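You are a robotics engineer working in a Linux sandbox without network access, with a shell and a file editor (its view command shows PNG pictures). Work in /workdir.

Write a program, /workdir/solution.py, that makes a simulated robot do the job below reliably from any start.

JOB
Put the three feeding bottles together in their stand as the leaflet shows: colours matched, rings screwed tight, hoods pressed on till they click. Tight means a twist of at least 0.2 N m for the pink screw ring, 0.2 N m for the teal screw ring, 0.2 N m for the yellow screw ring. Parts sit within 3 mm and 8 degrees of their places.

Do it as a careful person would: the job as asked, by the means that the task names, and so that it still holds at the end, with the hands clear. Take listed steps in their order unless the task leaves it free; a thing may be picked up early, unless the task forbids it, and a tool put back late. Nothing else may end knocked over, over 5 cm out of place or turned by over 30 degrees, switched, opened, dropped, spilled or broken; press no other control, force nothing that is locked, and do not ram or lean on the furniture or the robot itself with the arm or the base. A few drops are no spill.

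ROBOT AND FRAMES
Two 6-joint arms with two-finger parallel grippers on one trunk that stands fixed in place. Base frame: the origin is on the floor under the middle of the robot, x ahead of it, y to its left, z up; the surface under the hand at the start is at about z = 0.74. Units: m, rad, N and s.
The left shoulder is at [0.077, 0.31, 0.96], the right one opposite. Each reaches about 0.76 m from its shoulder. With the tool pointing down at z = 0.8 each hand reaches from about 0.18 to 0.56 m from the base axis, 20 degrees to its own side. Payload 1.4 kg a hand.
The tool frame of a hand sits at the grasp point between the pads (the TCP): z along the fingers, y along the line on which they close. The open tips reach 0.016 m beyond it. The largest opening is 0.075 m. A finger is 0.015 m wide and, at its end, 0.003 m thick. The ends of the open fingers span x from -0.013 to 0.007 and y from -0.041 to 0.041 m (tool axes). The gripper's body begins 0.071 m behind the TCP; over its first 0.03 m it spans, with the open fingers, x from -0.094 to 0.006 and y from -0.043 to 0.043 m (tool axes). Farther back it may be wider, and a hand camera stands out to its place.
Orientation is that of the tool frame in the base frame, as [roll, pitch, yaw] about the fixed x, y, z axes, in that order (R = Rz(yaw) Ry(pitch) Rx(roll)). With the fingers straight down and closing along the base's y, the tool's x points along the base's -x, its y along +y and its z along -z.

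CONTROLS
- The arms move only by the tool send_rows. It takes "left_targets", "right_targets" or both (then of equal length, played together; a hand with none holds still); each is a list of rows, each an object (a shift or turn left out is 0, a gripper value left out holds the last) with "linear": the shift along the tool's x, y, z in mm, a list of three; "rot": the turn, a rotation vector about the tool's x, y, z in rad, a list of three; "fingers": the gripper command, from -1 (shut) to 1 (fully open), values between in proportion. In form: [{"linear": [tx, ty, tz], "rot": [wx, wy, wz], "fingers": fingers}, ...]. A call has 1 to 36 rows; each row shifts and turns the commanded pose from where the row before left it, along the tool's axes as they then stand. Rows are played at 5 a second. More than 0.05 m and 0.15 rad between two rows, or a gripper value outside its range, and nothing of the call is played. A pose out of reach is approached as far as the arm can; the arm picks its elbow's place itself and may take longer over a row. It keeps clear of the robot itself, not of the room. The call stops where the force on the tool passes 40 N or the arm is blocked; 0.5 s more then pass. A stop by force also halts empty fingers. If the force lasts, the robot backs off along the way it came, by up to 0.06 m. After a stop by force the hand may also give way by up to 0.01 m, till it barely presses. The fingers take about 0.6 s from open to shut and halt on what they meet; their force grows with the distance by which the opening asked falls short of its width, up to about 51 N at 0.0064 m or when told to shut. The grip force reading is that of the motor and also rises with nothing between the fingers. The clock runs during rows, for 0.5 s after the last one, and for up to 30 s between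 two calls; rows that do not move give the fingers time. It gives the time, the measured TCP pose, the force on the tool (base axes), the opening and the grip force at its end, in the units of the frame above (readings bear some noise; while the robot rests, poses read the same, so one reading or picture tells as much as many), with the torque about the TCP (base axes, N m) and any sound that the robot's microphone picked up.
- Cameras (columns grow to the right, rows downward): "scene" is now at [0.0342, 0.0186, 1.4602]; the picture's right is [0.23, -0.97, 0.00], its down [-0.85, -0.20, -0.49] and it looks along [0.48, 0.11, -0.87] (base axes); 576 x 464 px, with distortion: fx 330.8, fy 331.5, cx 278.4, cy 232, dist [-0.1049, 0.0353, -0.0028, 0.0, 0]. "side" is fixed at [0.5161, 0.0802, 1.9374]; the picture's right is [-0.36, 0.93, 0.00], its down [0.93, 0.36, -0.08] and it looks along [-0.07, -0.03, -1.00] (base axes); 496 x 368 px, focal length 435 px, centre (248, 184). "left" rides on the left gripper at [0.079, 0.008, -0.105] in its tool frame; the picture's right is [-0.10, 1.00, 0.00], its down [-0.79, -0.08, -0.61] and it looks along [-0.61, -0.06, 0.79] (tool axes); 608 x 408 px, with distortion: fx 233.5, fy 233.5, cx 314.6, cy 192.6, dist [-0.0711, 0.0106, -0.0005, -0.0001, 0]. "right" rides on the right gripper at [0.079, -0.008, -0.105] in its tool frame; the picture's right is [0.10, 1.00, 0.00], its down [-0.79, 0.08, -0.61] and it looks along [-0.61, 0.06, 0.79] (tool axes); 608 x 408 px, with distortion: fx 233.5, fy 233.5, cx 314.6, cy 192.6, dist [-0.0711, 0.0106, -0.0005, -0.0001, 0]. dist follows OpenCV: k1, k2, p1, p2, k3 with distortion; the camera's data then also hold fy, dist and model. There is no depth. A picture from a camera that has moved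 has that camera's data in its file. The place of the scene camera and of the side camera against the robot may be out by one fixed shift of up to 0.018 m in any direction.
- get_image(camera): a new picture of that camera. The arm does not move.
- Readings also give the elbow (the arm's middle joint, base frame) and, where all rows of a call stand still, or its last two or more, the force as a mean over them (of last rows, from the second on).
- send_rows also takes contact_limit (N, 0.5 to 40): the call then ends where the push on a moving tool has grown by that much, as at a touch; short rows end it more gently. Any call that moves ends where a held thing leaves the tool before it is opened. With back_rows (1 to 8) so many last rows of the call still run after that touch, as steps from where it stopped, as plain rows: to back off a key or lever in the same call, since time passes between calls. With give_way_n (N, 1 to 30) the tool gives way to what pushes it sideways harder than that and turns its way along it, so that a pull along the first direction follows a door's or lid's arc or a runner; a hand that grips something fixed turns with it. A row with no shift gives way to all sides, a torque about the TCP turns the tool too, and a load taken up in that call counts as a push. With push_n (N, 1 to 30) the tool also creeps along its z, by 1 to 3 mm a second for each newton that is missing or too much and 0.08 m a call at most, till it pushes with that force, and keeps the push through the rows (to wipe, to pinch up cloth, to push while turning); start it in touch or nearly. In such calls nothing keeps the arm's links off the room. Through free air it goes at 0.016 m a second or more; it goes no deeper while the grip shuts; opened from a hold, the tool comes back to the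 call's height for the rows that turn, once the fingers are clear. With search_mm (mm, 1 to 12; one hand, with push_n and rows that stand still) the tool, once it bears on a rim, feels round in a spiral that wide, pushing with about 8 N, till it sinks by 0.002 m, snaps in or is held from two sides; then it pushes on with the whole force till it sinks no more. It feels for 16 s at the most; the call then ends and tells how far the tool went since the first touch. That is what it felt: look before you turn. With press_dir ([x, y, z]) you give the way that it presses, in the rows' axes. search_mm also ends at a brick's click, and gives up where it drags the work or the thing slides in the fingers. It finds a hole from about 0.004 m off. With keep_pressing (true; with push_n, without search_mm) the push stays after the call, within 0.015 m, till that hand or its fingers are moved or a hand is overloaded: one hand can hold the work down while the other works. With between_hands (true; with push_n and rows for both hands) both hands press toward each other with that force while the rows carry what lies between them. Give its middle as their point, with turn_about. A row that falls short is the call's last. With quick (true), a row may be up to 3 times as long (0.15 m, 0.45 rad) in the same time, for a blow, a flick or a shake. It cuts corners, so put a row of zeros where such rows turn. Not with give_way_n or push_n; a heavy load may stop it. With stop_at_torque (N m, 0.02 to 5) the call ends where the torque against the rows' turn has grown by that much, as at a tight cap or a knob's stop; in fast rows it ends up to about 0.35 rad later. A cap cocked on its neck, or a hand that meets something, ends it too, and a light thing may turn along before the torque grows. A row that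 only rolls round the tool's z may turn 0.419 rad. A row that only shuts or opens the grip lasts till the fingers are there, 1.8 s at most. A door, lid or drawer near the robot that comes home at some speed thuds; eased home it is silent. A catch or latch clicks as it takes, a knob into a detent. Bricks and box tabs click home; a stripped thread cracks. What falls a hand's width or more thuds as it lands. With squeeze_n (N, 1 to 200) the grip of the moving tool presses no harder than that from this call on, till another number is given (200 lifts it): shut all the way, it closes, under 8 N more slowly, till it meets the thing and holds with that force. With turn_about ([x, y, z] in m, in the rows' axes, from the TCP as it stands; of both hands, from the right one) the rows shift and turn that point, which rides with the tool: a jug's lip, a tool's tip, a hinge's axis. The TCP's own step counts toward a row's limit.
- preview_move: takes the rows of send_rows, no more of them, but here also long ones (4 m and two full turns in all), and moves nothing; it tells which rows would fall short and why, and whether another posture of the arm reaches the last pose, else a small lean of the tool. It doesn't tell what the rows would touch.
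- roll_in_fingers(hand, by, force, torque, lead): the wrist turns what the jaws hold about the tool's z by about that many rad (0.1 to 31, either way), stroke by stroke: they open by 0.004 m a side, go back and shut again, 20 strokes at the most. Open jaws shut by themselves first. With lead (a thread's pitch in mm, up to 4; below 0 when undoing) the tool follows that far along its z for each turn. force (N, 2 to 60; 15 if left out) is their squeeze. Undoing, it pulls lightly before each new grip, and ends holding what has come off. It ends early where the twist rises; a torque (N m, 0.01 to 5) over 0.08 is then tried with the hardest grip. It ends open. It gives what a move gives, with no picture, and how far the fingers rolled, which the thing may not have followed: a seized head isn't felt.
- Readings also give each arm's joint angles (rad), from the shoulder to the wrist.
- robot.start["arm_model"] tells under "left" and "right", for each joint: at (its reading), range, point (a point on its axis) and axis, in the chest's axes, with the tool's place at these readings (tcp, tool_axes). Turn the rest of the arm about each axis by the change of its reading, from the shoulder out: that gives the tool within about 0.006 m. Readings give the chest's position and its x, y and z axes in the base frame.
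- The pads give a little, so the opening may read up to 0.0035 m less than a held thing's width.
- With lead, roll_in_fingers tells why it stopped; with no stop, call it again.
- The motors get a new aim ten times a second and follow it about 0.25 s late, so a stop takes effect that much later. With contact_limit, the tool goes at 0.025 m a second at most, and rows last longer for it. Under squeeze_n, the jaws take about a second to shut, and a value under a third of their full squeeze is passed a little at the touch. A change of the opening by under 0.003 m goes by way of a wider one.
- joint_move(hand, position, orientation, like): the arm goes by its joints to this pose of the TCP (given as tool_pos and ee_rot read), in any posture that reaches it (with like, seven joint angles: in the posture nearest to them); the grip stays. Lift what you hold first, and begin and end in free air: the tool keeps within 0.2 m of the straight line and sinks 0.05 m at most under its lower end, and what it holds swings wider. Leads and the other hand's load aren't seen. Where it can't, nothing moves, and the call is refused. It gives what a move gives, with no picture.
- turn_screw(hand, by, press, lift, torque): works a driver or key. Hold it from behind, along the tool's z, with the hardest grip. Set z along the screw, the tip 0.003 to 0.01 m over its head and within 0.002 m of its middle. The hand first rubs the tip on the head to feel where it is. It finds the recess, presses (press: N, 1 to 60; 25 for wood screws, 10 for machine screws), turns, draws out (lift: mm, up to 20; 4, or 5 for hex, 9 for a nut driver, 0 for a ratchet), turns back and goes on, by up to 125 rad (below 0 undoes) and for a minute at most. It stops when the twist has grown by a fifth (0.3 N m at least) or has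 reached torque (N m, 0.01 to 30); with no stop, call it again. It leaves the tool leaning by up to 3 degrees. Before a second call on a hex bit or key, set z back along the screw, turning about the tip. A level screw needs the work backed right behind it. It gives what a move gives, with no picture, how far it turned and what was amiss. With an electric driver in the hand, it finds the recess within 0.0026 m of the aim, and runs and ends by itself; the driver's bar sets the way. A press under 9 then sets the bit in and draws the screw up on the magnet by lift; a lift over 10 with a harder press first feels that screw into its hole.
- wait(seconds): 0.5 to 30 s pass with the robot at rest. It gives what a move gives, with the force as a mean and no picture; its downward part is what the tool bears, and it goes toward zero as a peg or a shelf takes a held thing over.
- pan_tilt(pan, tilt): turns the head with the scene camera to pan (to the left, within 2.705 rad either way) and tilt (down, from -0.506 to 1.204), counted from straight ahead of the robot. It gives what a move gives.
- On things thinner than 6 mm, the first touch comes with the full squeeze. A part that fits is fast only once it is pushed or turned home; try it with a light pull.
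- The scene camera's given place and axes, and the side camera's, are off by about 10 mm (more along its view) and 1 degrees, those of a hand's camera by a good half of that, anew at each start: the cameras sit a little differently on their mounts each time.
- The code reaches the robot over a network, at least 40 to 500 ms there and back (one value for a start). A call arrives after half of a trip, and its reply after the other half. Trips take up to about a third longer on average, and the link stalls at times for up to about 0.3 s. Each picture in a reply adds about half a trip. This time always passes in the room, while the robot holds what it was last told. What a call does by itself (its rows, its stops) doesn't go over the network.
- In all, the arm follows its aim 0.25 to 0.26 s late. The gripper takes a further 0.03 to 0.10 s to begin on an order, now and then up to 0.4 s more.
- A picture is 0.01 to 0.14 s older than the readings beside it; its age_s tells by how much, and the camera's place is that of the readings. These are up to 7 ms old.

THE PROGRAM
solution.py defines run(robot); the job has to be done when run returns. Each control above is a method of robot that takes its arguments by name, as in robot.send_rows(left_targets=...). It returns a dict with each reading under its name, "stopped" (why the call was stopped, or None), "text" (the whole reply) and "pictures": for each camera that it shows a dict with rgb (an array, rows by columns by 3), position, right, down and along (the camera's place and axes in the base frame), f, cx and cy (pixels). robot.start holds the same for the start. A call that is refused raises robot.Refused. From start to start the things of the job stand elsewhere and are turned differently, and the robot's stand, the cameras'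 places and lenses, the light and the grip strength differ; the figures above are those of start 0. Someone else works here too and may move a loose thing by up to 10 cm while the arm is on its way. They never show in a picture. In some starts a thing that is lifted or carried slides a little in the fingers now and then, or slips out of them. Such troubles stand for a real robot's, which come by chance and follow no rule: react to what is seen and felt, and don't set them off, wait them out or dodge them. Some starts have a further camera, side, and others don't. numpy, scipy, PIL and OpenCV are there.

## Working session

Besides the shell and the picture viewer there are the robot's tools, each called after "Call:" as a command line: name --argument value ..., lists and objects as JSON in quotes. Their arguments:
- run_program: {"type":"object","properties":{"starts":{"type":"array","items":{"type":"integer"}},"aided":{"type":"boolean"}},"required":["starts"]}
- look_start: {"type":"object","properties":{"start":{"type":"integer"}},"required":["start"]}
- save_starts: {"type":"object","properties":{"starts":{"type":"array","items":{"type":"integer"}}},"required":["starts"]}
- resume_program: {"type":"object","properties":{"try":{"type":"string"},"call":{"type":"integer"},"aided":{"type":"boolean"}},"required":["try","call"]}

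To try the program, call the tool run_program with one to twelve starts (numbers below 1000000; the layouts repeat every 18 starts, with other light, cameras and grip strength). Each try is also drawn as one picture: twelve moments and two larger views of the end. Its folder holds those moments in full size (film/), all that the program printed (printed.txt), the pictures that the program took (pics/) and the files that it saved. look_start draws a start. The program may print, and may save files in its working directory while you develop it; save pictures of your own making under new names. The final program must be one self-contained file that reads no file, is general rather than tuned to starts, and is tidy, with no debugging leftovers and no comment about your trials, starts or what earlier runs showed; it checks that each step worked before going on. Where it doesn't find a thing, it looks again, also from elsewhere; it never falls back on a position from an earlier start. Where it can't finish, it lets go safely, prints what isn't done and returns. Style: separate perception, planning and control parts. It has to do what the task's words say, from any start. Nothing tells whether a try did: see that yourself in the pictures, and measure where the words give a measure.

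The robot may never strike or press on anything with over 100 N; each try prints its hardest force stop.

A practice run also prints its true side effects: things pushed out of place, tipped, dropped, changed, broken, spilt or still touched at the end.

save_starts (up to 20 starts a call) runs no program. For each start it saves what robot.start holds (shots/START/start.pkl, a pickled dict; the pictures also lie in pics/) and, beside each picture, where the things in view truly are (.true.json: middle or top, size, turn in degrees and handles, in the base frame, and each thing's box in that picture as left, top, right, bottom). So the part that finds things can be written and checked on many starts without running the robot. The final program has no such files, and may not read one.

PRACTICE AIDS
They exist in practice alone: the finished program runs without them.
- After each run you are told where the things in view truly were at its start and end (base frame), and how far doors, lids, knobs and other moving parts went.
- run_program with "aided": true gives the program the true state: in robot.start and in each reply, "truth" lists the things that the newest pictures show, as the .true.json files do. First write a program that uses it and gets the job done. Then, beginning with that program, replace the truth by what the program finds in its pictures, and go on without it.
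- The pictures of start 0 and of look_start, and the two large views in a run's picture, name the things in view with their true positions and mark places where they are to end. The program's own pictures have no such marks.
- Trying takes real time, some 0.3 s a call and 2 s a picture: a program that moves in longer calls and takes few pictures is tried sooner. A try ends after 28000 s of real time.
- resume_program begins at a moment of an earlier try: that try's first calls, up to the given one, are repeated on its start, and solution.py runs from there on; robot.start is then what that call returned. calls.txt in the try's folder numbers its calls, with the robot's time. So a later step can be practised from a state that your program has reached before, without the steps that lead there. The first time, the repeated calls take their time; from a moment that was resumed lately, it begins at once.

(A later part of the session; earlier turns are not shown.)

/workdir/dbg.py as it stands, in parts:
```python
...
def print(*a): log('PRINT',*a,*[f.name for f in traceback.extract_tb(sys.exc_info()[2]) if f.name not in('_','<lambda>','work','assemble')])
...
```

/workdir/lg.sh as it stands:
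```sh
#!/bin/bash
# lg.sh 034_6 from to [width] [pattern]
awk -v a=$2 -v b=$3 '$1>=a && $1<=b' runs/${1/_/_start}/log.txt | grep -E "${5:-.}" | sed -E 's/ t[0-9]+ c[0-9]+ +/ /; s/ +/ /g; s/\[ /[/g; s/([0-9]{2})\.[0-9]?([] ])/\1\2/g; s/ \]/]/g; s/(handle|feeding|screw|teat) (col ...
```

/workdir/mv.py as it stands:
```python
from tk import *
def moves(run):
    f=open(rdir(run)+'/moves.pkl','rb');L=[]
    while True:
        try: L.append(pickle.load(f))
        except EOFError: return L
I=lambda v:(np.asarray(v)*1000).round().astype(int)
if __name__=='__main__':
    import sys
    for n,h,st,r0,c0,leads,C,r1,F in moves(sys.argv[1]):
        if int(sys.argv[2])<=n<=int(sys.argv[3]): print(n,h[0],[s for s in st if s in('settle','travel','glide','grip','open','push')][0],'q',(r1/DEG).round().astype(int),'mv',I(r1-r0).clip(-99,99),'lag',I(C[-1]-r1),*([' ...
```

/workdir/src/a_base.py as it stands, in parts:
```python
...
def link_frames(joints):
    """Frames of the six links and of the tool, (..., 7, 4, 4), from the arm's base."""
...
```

```bash
cd /workdir && python3 - <<'EOF'
from mv import *
for run,a,b in(('046_73',93,114),('046_85',96,107)):
  for n,h,st,r0,c0,leads,C,r1,F in moves(run):
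    if a<=n<=b and 'settle' in st: print(n,len(C),I(link_frames(C[-1])[-1,:3,3]),I(link_frames(r1)[-1,:3,3]),I(C[-1]-r1),I(C[-1]),I(C[-1]-C[-2]))
EOF
./lg.sh 046_89 179 192 170
```

```text
93 9 [ 664  -59 -171] [ 667  -63 -159] [  5  13  16 -14  -1   7] [ -67 1296 -870  329 -112   87] [ 0  7  1 -7  0  0]
94 4 [ 663  -59 -172] [ 661  -61 -173] [ 4  5 -8 -8 -3  1] [ -65 1293 -861  323 -118   87] [  0   6   4 -10   0   0]
95 9 [ 666  -62 -166] [ 666  -63 -160] [  1  18 -17   5   1  -7] [ -71 1311 -921  366 -109   71] [  0   5   6 -11   0   0]
96 5 [ 663  -64 -187] [ 663  -63 -179] [  1  13   7 -22  -5   5] [ -72 1322 -858  292 -117   85] [  0   3   7 -11   0   1]
97 7 [ 665  -64 -186] [ 668  -62 -173] [-1 25 -7  0 -4 -1] [ -72 1332 -884  307 -115   80] [ 0  5  1 -6  0  0]
98 4 [ 664  -65 -187] [ 666  -64 -180] [-1 14 -4 -1  1 -4] [ -74 1329 -872  297 -115   78] [ 0  7  5 -9  0  0]
99 6 [ 664  -63 -186] [ 669  -62 -176] [ -2   2  28 -11   5  -6] [ -72 1328 -874  302 -107   77] [ 0  7  4 -9  0  0]
100 5 [ 662  -65 -186] [ 662  -63 -186] [-1  4 -5 -3 -4 -5] [ -74 1314 -846  287 -111   71] [ 0  7  2 -9  0  0]
101 9 [ 665  -65 -180] [ 669  -64 -165] [ -1  16  18 -16  -1   1] [ -74 1325 -891  320 -115   86] [ 0  5  3 -9  0  0]
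102 3 [ 664  -64 -185] [ 663  -64 -184] [ 0  4 -1 -6  2 -6] [ -74 1319 -860  295 -107   70] [ 0  5  2 -9  0  0]
103 8 [ 665  -64 -183] [ 668  -64 -170] [-1 16  9 -8 -2  2] [ -73 1328 -889  316 -116   86] [ 0  6  3 -9  0  0]
108 4 [ 668  -70 -151] [ 669  -68 -146] [ -1   5   7 -13  -9   8] [-179 1266 -842  292  420 -461] [ 1  9 -5 -8 -1  2]
109 4 [ 661  -71 -160] [ 660  -69 -167] [  0 -13   8  -9  -8   6] [-182 1257 -796  279  420 -463] [  0   6   4 -10   0   0]
110 11 [ 665  -71 -152] [ 669  -71 -137] [ -1  15  17 -10  -2   3] [-181 1269 -852  323  420 -463] [  0   5   5 -11   0   0]
111 3 [ 663  -68 -157] [ 662  -70 -156] [  2   3   3 -11   3  -4] [-179 1261 -817  296  431 -474] [  0   6   4 -10   0   0]
112 9 [ 665  -69 -153] [ 667  -69 -140] [ 1 19  3 -6 -2 -1] [-178 1270 -851  320  421 -462] [ 0  3  3 -7  0  0]
113 3 [ 665  -68 -156] [ 662  -68 -156] [  0   8 -13  -1   8 -10] [-178 1267 -833  304  430 -479] [  0   6   5 -11   0   0]
114 8 [ 666  -67 -153] [ 667  -69 -142] [ 2 21 -5 -3  5  3] [-177 1277 -865  328  430 -463] [  0   5   5 -11   0   0]
96 5 [ 528  250 -187] [ 526  253 -179] [ -7  23 -18   5   6  -2] [ 522 1204 -747  633 -277  -33] [-2  5  3 -8  1 -1]
97 7 [ 528  250 -186] [ 531  253 -178] [-3 13  2  2  2 -2] [ 525 1211 -764  644 -285  -31] [-5  2  6 -9  5 -4]
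98 7 [ 527  252 -186] [ 528  255 -178] [-6 10  5 -2  8 -3] [ 528 1205 -754  640 -287  -28] [-5  2  6 -9  5 -4]
99 7 [ 525  254 -185] [ 526  258 -178] [-5  8 10 -7  5 -5] [ 532 1205 -756  643 -282  -24] [-5  2  6 -9  3 -4]
100 4 [ 529  246 -202] [ 530  250 -192] [ -7  11  17 -18   8  -6] [ 515 1221 -718  585 -271  -40] [ -7   3   9 -14   1  -2]
101 5 [ 529  246 -202] [ 530  251 -192] [ -7  14  13 -12   1  -3] [ 517 1222 -718  585 -282  -38] [-10   5   6 -12   7  -8]
102 6 [ 528  247 -203] [ 527  253 -196] [-11  13  -4   4   4  -7] [ 519 1220 -715  583 -283  -36] [-5  3  4 -8  5 -4]
103 7 [ 528  247 -201] [ 529  252 -193] [-7 11  7 -7  6 -4] [ 521 1221 -723  591 -284  -35] [-5  2  4 -8  4 -4]
104 7 [ 527  249 -201] [ 526  251 -196] [-6 12 -5 -6  8 -5] [ 523 1222 -727  593 -281  -33] [-5  3  4 -8  4 -4]
105 8 [ 528  250 -199] [ 531  256 -188] [ -9   8  24 -15   7  -3] [ 525 1230 -747  607 -286  -31] [-5  3  5 -8  4 -4]
106 6 [ 526  250 -202] [ 524  256 -196] [-12   3  19 -25   4  -2] [ 525 1222 -722  590 -279  -31] [-5  3  4 -8  1 -4]
107 7 [ 527  252 -200] [ 530  257 -190] [ -6   6  25 -15   7  -9] [ 528 1228 -740  602 -284  -33] [ 1  3  5 -8  5 -4]
179 look right 4 d [-0.3 -0.2 0.4] bad
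179 pick right straw [551 -431 753] y149 t76 true [560 -426 753] y154 t76 site 10 cost 14 tilt 22 incl 0 [-9. 61 -28 48 -19 63]
181 settle 2 [-0.3 -0.3 -2.7] F [2. -0.2 1.1] 
184 settle 3 [-2.4 -0.1 -2.3] F [-1.1 -0.3 -0.1] 
185 grip 0.0306 [-1. 0.3 -0.8]
186 MOVED vent straw [560 -426 753] t76 [554 -426 778] t77 _run pick glide
186 glide [-2.1 0.4 -4.2] F [0. -0.2 0.8] straw [540 -424 801] y118 t118 true [554 -426 778] y151 t77 gap 0.0306
187 look right 3 d [0.2 0. -0.6] bad blue_straw(0.6 0.16 0.8 1) HELD [-21 -25 -1.5] [29 46 16]
187 relay [596 31 754]
188 MOVED teat [442 -311 764] t0 [441 -307 764] t0 hover go travel
188 MOVED hood [554 -275 770] t0 [551 -268 770] t0 hover go travel
188 MOVED ring [449 -130 754] t0 [443 -126 754] t0 hover go travel
189 MOVED vent straw [591 27 765] t69 [353 273 753] t76 go travel synchronise
190 look right 3 d [-1.1 0.2 -0.9] bad blue_straw(0.6 0.31 0.9 2) HELD [-21 -25 -1.5] [29 46 16]
```

```bash
cd /workdir; ls; wc -l src/*.py; cat cfg.json; cat src/a_base.py
```

```text
__pycache__
all10.sh
ba0.pkl
ba14.pkl
build.py
cal.py
cfg.json
dbg.py
dv.py
e1.py
e2.py
e3.py
ed.py
ex.py
fallback_038.py
fit0.pkl
fit14.pkl
geo.py
hp.py
kin.py
lg.sh
m1.py
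m2.py
m3.py
m4.py
m5.py
m6.py
m7.py
m8.py
m9.py
mock.py
mont.py
mv.py
off.py
par.sh
par2.sh
pics
pp.py
probe.py
ps.py
runs
scr.py
sh.py
shots
sm.sh
sol.py
solution.py
src
src_035
src_036
src_038
src_039
start0
t1.py
t10.py
t11.py
t12.py
t13.py
t14.py
t15.py
t16.py
t17.py
t18.py
t19.py
t2.py
t20.py
t21.py
t22.py
t23.py
t24.py
t3.py
t30.py
t31.py
t32.py
t33.py
t34.py
t35.py
t36.py
t37.py
t38.py
t39.py
t4.py
t40.py
t41.py
t42.py
t43.py
t44.py
t45.py
t46.py
t47.py
t5.py
t50.py
t51.py
t52.py
t6.py
t7.py
t8.py
t9.py
th.pkl
tk.py
tr.py
v
x1.py
x2.py
x3.py
   314 src/a_base.py
   901 src/b_see.py
   478 src/c_plan.py
   180 src/d_control.py
   532 src/e_job.py
     4 src/z_debug.py
  2409 total
{"exp":"x3.py"}
"""Put three feeding bottles together in their stand, in the order of the leaflet.

Models      geometry, arm kinematics and the shapes of the robot and of the things
Perception  colour classes, outline fitting, and one Kalman filter over things, arms and cameras
Planning    a height map for collisions; grasps, views, relay spots and paths
Control     arm motion with friction compensation, pressing and gripping
Job         the steps of the leaflet, each one checked before the next

Lengths are in metres unless given with MM; poses are 4 x 4 matrices in the base frame.
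"""
from collections import Counter, namedtuple
from copy import copy
from dataclasses import dataclass, replace
from functools import cached_property, lru_cache
from itertools import permutations, product

import cv2
import numpy as np
from scipy import ndimage
from scipy.spatial.transform import Rotation

# ======================================================================================
# Models: geometry
# ======================================================================================

MM = 0.001
DEG = np.pi / 180
X, Y, Z = np.eye(3)
TABLE = 0.74
HANDS = ("left", "right")
COLOURS = ("pink", "teal", "yellow")
STEPS = ("bottle", "collar", "straw", "teat", "ring", "hood")

inv = np.linalg.inv


def norm(vectors):
    return np.linalg.norm(vectors, axis=-1)


def shift(vectors):
    """Pose(s) that only translate."""
    vectors = np.asarray(vectors, float)
    out = np.zeros(vectors.shape[:-1] + (4, 4)) + np.eye(4)
    out[..., :3, 3] = vectors
    return out


def spin(axis, angles):
    """Pose(s) that only turn about a unit axis."""
    angles = np.asarray(angles, float)[..., None, None]
    x, y, z = axis
    cross = np.array([[0, -z, y, 0], [z, 0, -x, 0], [-y, x, 0, 0], [0, 0, 0, 0]])
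    return np.eye(4) + np.sin(angles) * cross + (1 - np.cos(angles)) * (cross @ cross)


def small_move(delta):
    """The pose made of a shift and a rotation vector."""
    out = shift(delta[:3])
    out[:3, :3] = cv2.Rodrigues(np.array(delta[3:], float))[0]
    return out


def delta_of(pose):
    """The shift and the rotation vector of a pose."""
    return np.r_[pose[:3, 3], Rotation.from_matrix(pose[:3, :3]).as_rotvec()]


def about(point, motion):
    """The motion(s) carried out about a point instead of the origin."""
    return shift(point) @ motion @ shift(-point)


def carry(poses, points):
    """Points (n, 3) taken through one pose or through many."""
    return points @ np.swapaxes(poses[..., :3, :3], -1, -2) + poses[..., None, :3, 3]


def adjoint(pose):
    """Takes a small move in the pose's own axes to the same move in the base frame."""
    out = np.zeros((6, 6))
    out[:3, :3] = out[3:, 3:] = pose[:3, :3]
    out[:3, 3:] = np.cross(pose[:3, 3], pose[:3, :3].T).T
    return out


def tilt_of(pose):
    return np.arccos(np.clip(pose[..., 2, 2], -1, 1))


def yaw_of(pose):
    return np.arctan2(pose[..., 1, 0], pose[..., 0, 0])


def wrap(angle, period=2 * np.pi):
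    return (angle + period / 2) % period - period / 2


def ramp(value, low, high):
    return np.clip((value - low) / (high - low), 0, 1)


def resample(values, at, wanted):
    return np.stack([np.interp(wanted, at, column) for column in values.T], 1)


def combine(*choices):
    """All products that take one pose from each choice."""
    out = np.eye(4)[None]
    for choice in choices:
        out = (out[:, None] @ np.reshape(choice, (1, -1, 4, 4))).reshape(-1, 4, 4)
    return out


DOWN = spin(Y, np.pi)
PRESS = np.r_[-Z, 0, 0, 0]

# ======================================================================================
# Models: arm kinematics
# ======================================================================================

ARM_BASE = {"left": np.array([0.06, 0.3, 0.96]), "right": np.array([0.06, -0.3, 0.96])}
LINKS = shift([[0, 0, 0], [0.02, 0, 0], [0, 0, 0.264], [0.245, 0, 0.06], [0.074, 0, 0], [0, 0, 0]])
JOINT_AXES = np.array([Z, Y, Y, Y, Z, X])
TOOL_LINK = shift([0.1663, 0, -0.044]) @ spin(Y, np.pi / 2)
STRAIGHT_ELBOW = -np.arctan2(0.245, 0.06)
JOINT_LOW = np.array([-2.5, -1.53, STRAIGHT_ELBOW + 0.1, -1.53, -1.53, -2.05])
JOINT_HIGH = np.array([2.5, 2.05, 1.48, 1.53, 1.53, 2.05])
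COMPLIANCE = np.array([0.0135, 0.0135, 0.0135, 0.1085, 0.1085, 0.1085])
LINK_MASSES = np.array([0, 1.4, 1.0, 0.45, 0.4, 0.6])
MASS_CENTRES = np.array([[0, 0, 0], [0, 0, 0.132], [0.1225, 0, 0.03], [0.037, 0, 0], [0.02, 0, 0], [0.08, 0, -0.005]])


def link_frames(joints):
    """Frames of the six links and of the tool, (..., 7, 4, 4), from the arm's base."""
    frames, pose = [], np.eye(4)
    for i in range(6):
        pose = pose @ LINKS[i] @ spin(JOINT_AXES[i], joints[..., i])
        frames.append(pose)
    return np.stack(frames + [pose @ TOOL_LINK], axis=-3)


def solve_joints(tools):
    """Elbow-up joint angles for tool pose(s) given from the arm's base; NaN where too far."""
    hand = tools @ inv(TOOL_LINK)
    wrist = hand[..., :3, 3]
    swing = np.arctan2(wrist[..., 1], wrist[..., 0])
    axes = spin(Z, -swing) @ hand
    pitch = np.arctan2(-axes[..., 2, 0], axes[..., 0, 0])
    out = np.hypot(wrist[..., 0], wrist[..., 1]) - 0.02 - 0.074 * np.cos(pitch)
    up = wrist[..., 2] + 0.074 * np.sin(pitch)
    upper, fore, span = 0.264, np.hypot(0.245, 0.06), np.hypot(out, up)
    with np.errstate(invalid="ignore"):
        shoulder = np.arctan2(out, up) - np.arccos((upper**2 + span**2 - fore**2) / (2 * upper * span))
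        elbow = np.pi - np.arccos((upper**2 + fore**2 - span**2) / (2 * upper * fore)) + STRAIGHT_ELBOW
    return np.stack([swing, shoulder, elbow, pitch - shoulder - elbow, np.arcsin(np.clip(axes[..., 1, 0], -1, 1)),
                     np.arctan2(-axes[..., 1, 2], axes[..., 1, 1])], axis=-1)


def joint_lines(frames):
    """A point on each joint's axis, and the axes."""
    return frames[..., :6, :3, 3], (frames[..., :6, :3, :3] @ JOINT_AXES[..., None])[..., 0]


def yielding(joints, point, wrench):
    """How far the joints' commands have to lead for the tool to exert a force and a moment at a point (from the arm's base)."""
    origins, axes = joint_lines(link_frames(joints))
    motions = np.concatenate([np.cross(axes, point[..., None, :] - origins), axes], -1)
    return COMPLIANCE * (motions * wrench[..., None, :]).sum(-1)


def gravity_torques(joints):
    frames = link_frames(joints)
    origins, axes = joint_lines(frames)
    centres = origins + (frames[:6, :3, :3] @ MASS_CENTRES[..., None])[..., 0]
    borne = np.triu(np.tile(LINK_MASSES, (6, 1)))
    moments = borne @ centres - borne.sum(1)[:, None] * origins
    return 9.81 * (moments[:, 0] * axes[:, 1] - moments[:, 1] * axes[:, 0])


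# ======================================================================================
# Models: shapes, as lists of convex pieces (the builders take millimetres)
# ======================================================================================

# colour None is the thing's own; a flat piece lies under all else; only sharp pieces give outlines
Piece = namedtuple("Piece", "points colour flat sharp", defaults=(None, False, True))


class Shape:
    def __init__(self, pieces, centre=0.0):
        self.pieces = [piece._replace(points=(piece.points - centre * Z) * MM) for piece in pieces]
        self.points = np.concatenate([piece.points for piece in self.pieces])
        self.starts = np.cumsum([0] + [len(piece.points) for piece in self.pieces])
        self.radius = norm(self.points).max()


def revolve(profile, angles):
    return np.array([(r * np.cos(a), r * np.sin(a), z) for r, z in profile for a in angles])


def solid(profile, at=(0, 0), **looks):
    return Piece(revolve(profile, np.arange(32) * np.pi / 16) + (*at, 0), **looks)


def hoop(profile):
    return [Piece(revolve(profile, (2 * i + np.arange(3)) * np.pi / 16)) for i in range(16)]


def block(xs, ys, zs, **looks):
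    return Piece(np.array(list(product(xs, ys, zs)), float), **looks)


def rod(path, radius):
    """A round rod along a path of (x, z) points."""
    ball = radius * revolve([(np.cos(a), np.sin(a)) for a in np.arange(-2, 3) * 0.6], np.arange(10) * np.pi / 5)
    return [Piece(np.r_[ball + (a[0], 0, a[1]), ball + (b[0], 0, b[1])]) for a, b in zip(path, path[1:])]


def slab(length, width, heights, corner, **looks):
    core = [(x, y, 0) for x in np.linspace(-1, 1, 13) for y in np.linspace(-1, 1, 5) if max(abs(x), abs(y)) == 1]
    core = np.array(core) * (length / 2 - corner, width / 2 - corner, 0)
    post = revolve([(corner, z) for z in heights], np.arange(12) * np.pi / 6)
    return Piece((core[:, None] + post).reshape(-1, 3), flat=True, **looks)


def tray(length, width, fixtures):
    """A rimmed tray with round fixtures, each given as x, y, radius and height."""
    x, y = length / 2, width / 2
    rims = [block((s * x, s * (x - 4)), (7 - y, y - 7), (0, 11.5), flat=True) for s in (-1, 1)]
    rims += [block((7 - x, x - 7), (s * y, s * (y - 4)), (0, 11.5), flat=True) for s in (-1, 1)]
    return [slab(length, width, (0, 4), 10)] + rims + [solid([(r, 4), (r, h)], at, sharp=False) for *at, r, h in fixtures]


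WELLS = {"pink": (-125, 5), "teal": (0, 5), "yellow": (125, 5)}
LEAFLET_LEAN = spin(Y, 30 * DEG)
HANDLE = [(29, 51.7), (42.1, 51.5), (50, 43.3), (51.9, 27.5), (47.8, 13), (43.4, 5.2)]
SHAPES = {
    "bottle": Shape([solid([(26.4, 0.5), (27.6, 2.5), (27.4, 95.5), (24.6, 99.5), (21, 103)]),
                     solid([(21.3, 103), (21.3, 123.4)])], 62),
    "collar": Shape(hoop([(22.2, 48.1), (28.1, 48.1), (28.1, 54.8), (22.2, 54.8)])
                    + rod(HANDLE, 4) + rod([(-x, z) for x, z in HANDLE], 4), 28),
    "straw": Shape([solid([(3.4, z), (3.4, z + 20)]) for z in (0.7, 20, 40)]
                   + [solid([(7.2, 60), (15.8, 65), (18, 70)]), solid([(20.7, 70), (20.7, 72)]),
                      solid([(14, 72), (12.5, 81.7)])], 41),
    "teat": Shape([solid([(21.3, 0.4), (21.3, 2.5)]), solid([(17.3, 2.5), (17.8, 12), (14.8, 19), (7, 26)]),
                   solid([(6.5, 26), (5.9, 34.5), (4.6, 38.4), (3.5, 39.5)])], 20),
    "ring": Shape(hoop([(23, 0.3), (28.3, 0.3), (28.3, 13.5), (24.7, 19.8), (17.6, 19.8), (17.6, 17.6)]), 10),
    "hood": Shape([solid([(27.1, 0), (27.2, 10), (26.1, 28.6)]),
                   solid([(26.1, 28.6), (20.8, 42.4), (12.8, 49.8), (0, 52)])], 26),
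    "stand": Shape([slab(370.3, 85, [27.7], 12), slab(370, 85, (0, 27), 12, sharp=False)]
                   + [solid([(23, 17)], at, colour=colour, sharp=False) for colour, at in WELLS.items()]
                   + [solid([(7.2, 28)], (at[0] + side, -28.9), colour=colour)
                      for colour, at in WELLS.items() for side in (-36, 36)]),
    "tube tray": Shape(tray(319, 265, [(x, y, r, h) for y in (-88, 0, 88) for x, r, h in
                                       ((120, 17.3, 67), (41, 19, 9.5), (-38, 9, 9.5), (-117.5, 16, 9.5))])),
    "post tray": Shape(tray(299, 234, [(x, y, r, h) for x in (-92, 0, 92) for y, r, h in
                                       ((46.6, 25.5, 54), (46.6, 20, 64), (-70.4, 31, 12))])),
    "leaflet": Shape([Piece(carry(LEAFLET_LEAN, block((0, 1), (-220, 220), (z, z + 10)).points)) for z in range(0, 300, 10)]),
}

# cross-sections of a finger: z, x of its back, x of its front, thickness
FINGER = [(16, -4.1, 5.9, 2.5), (12, -9.3, 5.9, 3.6), (-7.3, -23.2, 6.1, 6.5), (-24, -32.8, 6.3, 12.5),
          (-38, -43.1, 6.4, 18.6), (-46, -62, 6.5, 22), (-54, -94, 6.5, 23), (-62, -94, 6.5, 23)]
CAMERA_AT = np.array([79.0, 0, -105])
WIDEST = 0.075


def finger_pieces(gap, sections):
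    def section(side, z, back, front, thickness):
        return [(x, side * (gap / 2 + y), z) for x in (back, front) for y in (0, thickness)]
    return [Piece(np.array(section(side, *a) + section(side, *b)))
            for side in (-1, 1) for a, b in zip(sections, sections[1:])]


@lru_cache(None)
def gripper_shape(gap):
    """What a hand's camera sees of its gripper at an opening in millimetres."""
    body = finger_pieces(gap, FINGER[4:]) + [block((-20, 6), (-46, 46), (-68, -52)), block((-94, 6), (-46, 46), (-84, -68)),
                                             block((-74, -14), (-30, 30), (-135, -84))]
    return Shape(finger_pieces(gap + 0.5, FINGER[:5]) + [piece._replace(sharp=False) for piece in body])


# how a thing may rest on a level surface: tilt about its x axis, spread of that tilt (degrees) and of its height (mm)
UPRIGHT, PROPPED, PERCHED, ACROSS = (0, 0.4, 0.4), (20, 10, 3), (0, 12, 6), (72, 10, 4)
RESTS = {
    "bottle": [UPRIGHT, (90, 3, 3)],
    "collar": [(0, 4, 4), (60, 9, 4), (180, 5, 3)],
    "straw": [(78, 5, 3), (180, 3, 2)],
    "teat": [UPRIGHT, PROPPED, (114, 8, 3)],
    "ring": [UPRIGHT, PROPPED, (180, 6, 2)],
    "hood": [UPRIGHT, PROPPED, (95, 8, 3), (170, 10, 3)],
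}
# height of each part's centre over the centre of its bottle, once in place
SEATS = {"collar": 17.3 * MM, "straw": 33 * MM, "teat": 84 * MM, "ring": 59 * MM, "hood": 90 * MM}
BOTTLE_IN_WELL = 68 * MM
RING_ON_THREAD = 65 * MM
HOOD_ON_RING = 95 * MM
THREAD_PITCH = 4 * MM
THREAD_TURN = 535 * DEG
TIGHT = 0.35

# heights over a part's resting place: clear of all, about to touch, as far as the fingers take it, and still good;
# and how far aside it is tried again if it catches
Entry = namedtuple("Entry", "clear touch aim good aside")
ENTRIES = {kind: Entry(*np.array(lengths) * MM) for kind, lengths in {
    "bottle": (40, 29, -3, 11, 3.2), "collar": (45, 27, 2, 14, 0), "straw": (84, 30, 14, 24, 5),
    "teat": (28, 15, 1, 7, 2.5), "ring": (60, 17, 0, 5, 2.2), "hood": (48, 9, -1, 3, 2.5)}.items()}


def usual_rests(kind):
    return RESTS.get(kind, [UPRIGHT])[:2 if kind == "collar" else 1]
```

```bash
cd /workdir; cat src/d_control.py
```

```text
# ======================================================================================
# Control
# ======================================================================================

class Link:
    """The robot's controls; every reading is passed on to the world."""

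    def __init__(self, robot, world):
        self.robot, self.world, self.readings = robot, world, robot.start
        world.follow(robot.start)

    def call(self, control, **arguments):
        try:
            reply = getattr(self.robot, control)(**arguments)
        except self.robot.Refused as refusal:
            raise Trouble(f"{control} was refused: {refusal}") from None
        if "left_tool_pos" in reply:
            self.readings = reply
            self.world.follow(reply)
        return reply

    def picture(self, camera):
        return self.world.develop(camera, self.call("get_image", camera=camera)["pictures"][camera])


class Arm:
    """One arm. Poses and joints are the true ones; the command leads them by what friction holds back."""

    ROWS_PER_CALL = 36
    # how far the commands usually lead the joints as they go backward and forward
    LEADS = np.array([[-4, -9, -15, -5, -8, -12], [4, 14, 2, 9, 8, 3]]) * 1e-3

    def __init__(self, link, hand):
        self.link, self.hand, self.tool = link, hand, link.world.tools[hand]
        self.command, self.command_known = self.tool.reading, False
        self.leads = self.LEADS
        self.load = self.site = None
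        self.heard_click = False

    @property
    def gap(self):
        return self.link.readings[self.hand + "_finger_gap"]

    @property
    def stretched(self):
        """With its elbow nearly straight, the arm comes to rest a little elsewhere after every row that moves."""
        return bool(self.tool.reading[2] - STRAIGHT_ELBOW < 0.62)

    @property
    def borne(self):
        """Whether the hand rests on something: the shoulder lags by more than friction explains."""
        return self.command[1] - self.tool.reading[1] > 0.028

    def synchronise(self):
        """Set the robot's commanded pose to the measured one, so that it is known."""
        reading, readings = self.tool.reading, self.link.readings
        self.link.call("joint_move", hand=self.hand, position=readings[self.hand + "_tool_pos"],
                       orientation=readings[self.hand + "_ee_rot"], like=readings[self.hand + "_joint angles"])
        self.command, self.command_known = reading, True

    def send(self, commands, fingers=None, **options):
        """Play joint commands as rows; gives why the robot stopped, or None."""
        steps = [self.command]
        for command in np.clip(commands, JOINT_LOW, JOINT_HIGH):
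            move = delta_of(inv(link_frames(steps[-1])[-1]) @ link_frames(command)[-1])
            steps += list(np.linspace(steps[-1], command, 2 + int(max(norm(move[:3]) / 0.044, norm(move[3:]) / 0.138)))[1:])
        poses = link_frames(np.array(steps))[:, -1]
        moves = [delta_of(move) for move in inv(poses[:-1]) @ poses[1:]]
        rows = [{"linear": (move[:3] / MM).round(4).tolist(), "rot": move[3:].round(7).tolist()} for move in moves]
        if fingers is not None:
            rows[-2]["fingers"] = fingers
        for first in range(0, len(rows), self.ROWS_PER_CALL):
            batch = rows[first:first + self.ROWS_PER_CALL]
            reply = self.link.call("send_rows", **{self.hand + "_targets": batch}, **options)
            self.command = self.tool.reading if reply["stopped"] else steps[first + len(batch)]
            self.heard_click |= any(sound in str(reply.get("heard")) for sound in ("snap", "click"))
            self.command_known &= not reply["stopped"]
            self._check_load(reply["stopped"] or "")
            if reply["stopped"]:
                return reply["stopped"]
            if any("out of reach" in key for key in reply):
                self.synchronise()
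                raise Trouble(f"the {self.hand} arm fell short")
        return None

    def _check_load(self, stopped):
        """If the grip gave way, shut it anew: the load is either gone, or held too badly to be put on."""
        if self.load is None or self.gap > 0.3 * self.site.width * MM and "left the tool" not in stopped:
            return
        part, self.load = self.load, None
        self.grip(SQUEEZE[part.kind] * self.site.firmness)
        if self.gap < MM:
            part.lose()
            raise Trouble(f"the {part} slipped out of the fingers")
        self.load, self.site = part, replace(self.site, width=self.gap / MM, seat_tilt=-1)
        part.loosen(part.spread(4, 12, np.zeros(3)))
        raise Trouble(f"the {part} slid in the fingers")

    def _commands(self, path):
        """Commands for a path of true joints, the readings that it should give, and each joint's last direction."""
        side, last, commands = np.zeros(6), self.tool.joints, []
        for joints in path:
            side, last = np.clip(side + (joints - last) / 0.0015, -1, 1), joints
            reading = self.tool.reading_for(joints, np.where(abs(joints - self.tool.joints) > 0.004, side, self.tool.side))
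            commands.append(reading + self.leads.mean(0) + side * np.ptp(self.leads, axis=0) / 2)
        return np.array(commands), reading, side

    def follow(self, path, learn=True):
        """Go along true joints; in free air, learn from the miss how far each joint has to be led."""
        if not np.isfinite(path).all():
            raise Trouble(f"out of the {self.hand} arm's reach")
        commands, reading, side = self._commands(path)
        stopped = self.send(commands)
        if stopped:
            raise Trouble(stopped)
        if learn and not self.stretched and not self.borne:
            leads = self.leads + 0.6 * np.clip(reading - self.tool.reading, -0.008, 0.008) * (side == [[-1], [1]])
            self.leads = np.clip(leads, self.LEADS - 0.016, self.LEADS + 0.016)

    def travel(self, path):
        """Follow a long path at full speed, easing in and out."""
        poses = link_frames(path)[:, -1]
        moves = np.array([delta_of(move) for move in inv(poses[:-1]) @ poses[1:]])
        effort = np.max([norm(moves[:, :3]) / 0.035, norm(moves[:, 3:]) / 0.125, abs(np.diff(path, axis=0)).max(1) / 0.125], 0)
        way = np.r_[0, np.cumsum(effort)]
        rows = np.arange(int(way[-1]) + 4)
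        speeds = np.minimum(1, np.minimum((rows + 1) / 2.5, (rows[::-1] + 0.5) / 4))
        self.follow(resample(path, way, way[-1] * np.cumsum(speeds) / speeds.sum()), learn=False)
        if not self.command_known or abs(self.command - self.tool.reading).max() > 0.028:
            self.synchronise()

    def glide(self, *poses, speed=4 * MM, learn=True):
        """Go slowly in straight lines through poses."""
        line, last = [], self.tool.pose
        for pose in poses:
            move = delta_of(inv(last) @ pose)
            count = 1 + int(max(norm(move[:3]), 0.1 * norm(move[3:])) / speed)
            line += [last @ small_move(move * (i + 1) / count) for i in range(count)]
            last = pose
        self.follow(self.tool.solve(np.array(line)), learn)

    def settle(self, pose, point=np.zeros(3), tries=4):
        """Come down to a pose in free air, again and again until a point of the tool is closely there."""
        allowance = np.zeros(3)
        for attempt, tolerance in enumerate([0.9] * (tries - 1) + [1.5, 2, 2.5] * self.stretched + [3] * 3):
            aim = shift(allowance) @ pose
            self.glide(*[backed_off(aim, 8 * MM)] * (attempt > 0), aim)
            miss = (carry(self.tool.pose, point) - carry(pose, point))[0]
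            if max(norm(miss[:2]), 0.6 * abs(miss[2])) < tolerance * MM:
                return
            if self.borne and attempt > 1:
                break
            if not self.borne and (attempt > 0 or self.stretched):
                allowance = np.clip(allowance - 0.5 * miss, -7 * MM, 7 * MM)
        raise Trouble(f"the {self.hand} hand is held off its aim")

    def push(self, poses, wrenches, point, **options):
        """Go through poses while exerting forces and moments at a point; gives why the robot stopped, or None."""
        path = self.tool.solve(np.array(poses))
        if not np.isfinite(path).all():
            raise Trouble(f"out of the {self.hand} arm's reach")
        sides = np.clip(np.diff(path, axis=0, prepend=path[:1]) / 0.002, -1, 1)
        readings = np.array([self.tool.reading_for(joints) for joints in path])
        lead = yielding(path, carry(inv(self.tool.parent.pose), point), np.array(wrenches))
        return self.send(readings + lead + self.leads.mean(0) + sides * np.ptp(self.leads, axis=0) / 2, **options)

    def set_fingers(self, opening, **options):
        """Move the fingers, with the command in the middle of the friction so that the arm stays put."""
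        command = self.command if self.stretched else self.tool.reading + self.leads.mean(0)
        self.send([command] * 3, fingers=2 * min(opening / WIDEST, 1) - 1, **options)

    def grip(self, squeeze):
        self.set_fingers(0, squeeze_n=squeeze)

    def open(self, opening):
        self.load = None
        if abs(self.gap - opening) > MM:
            self.set_fingers(opening)
```

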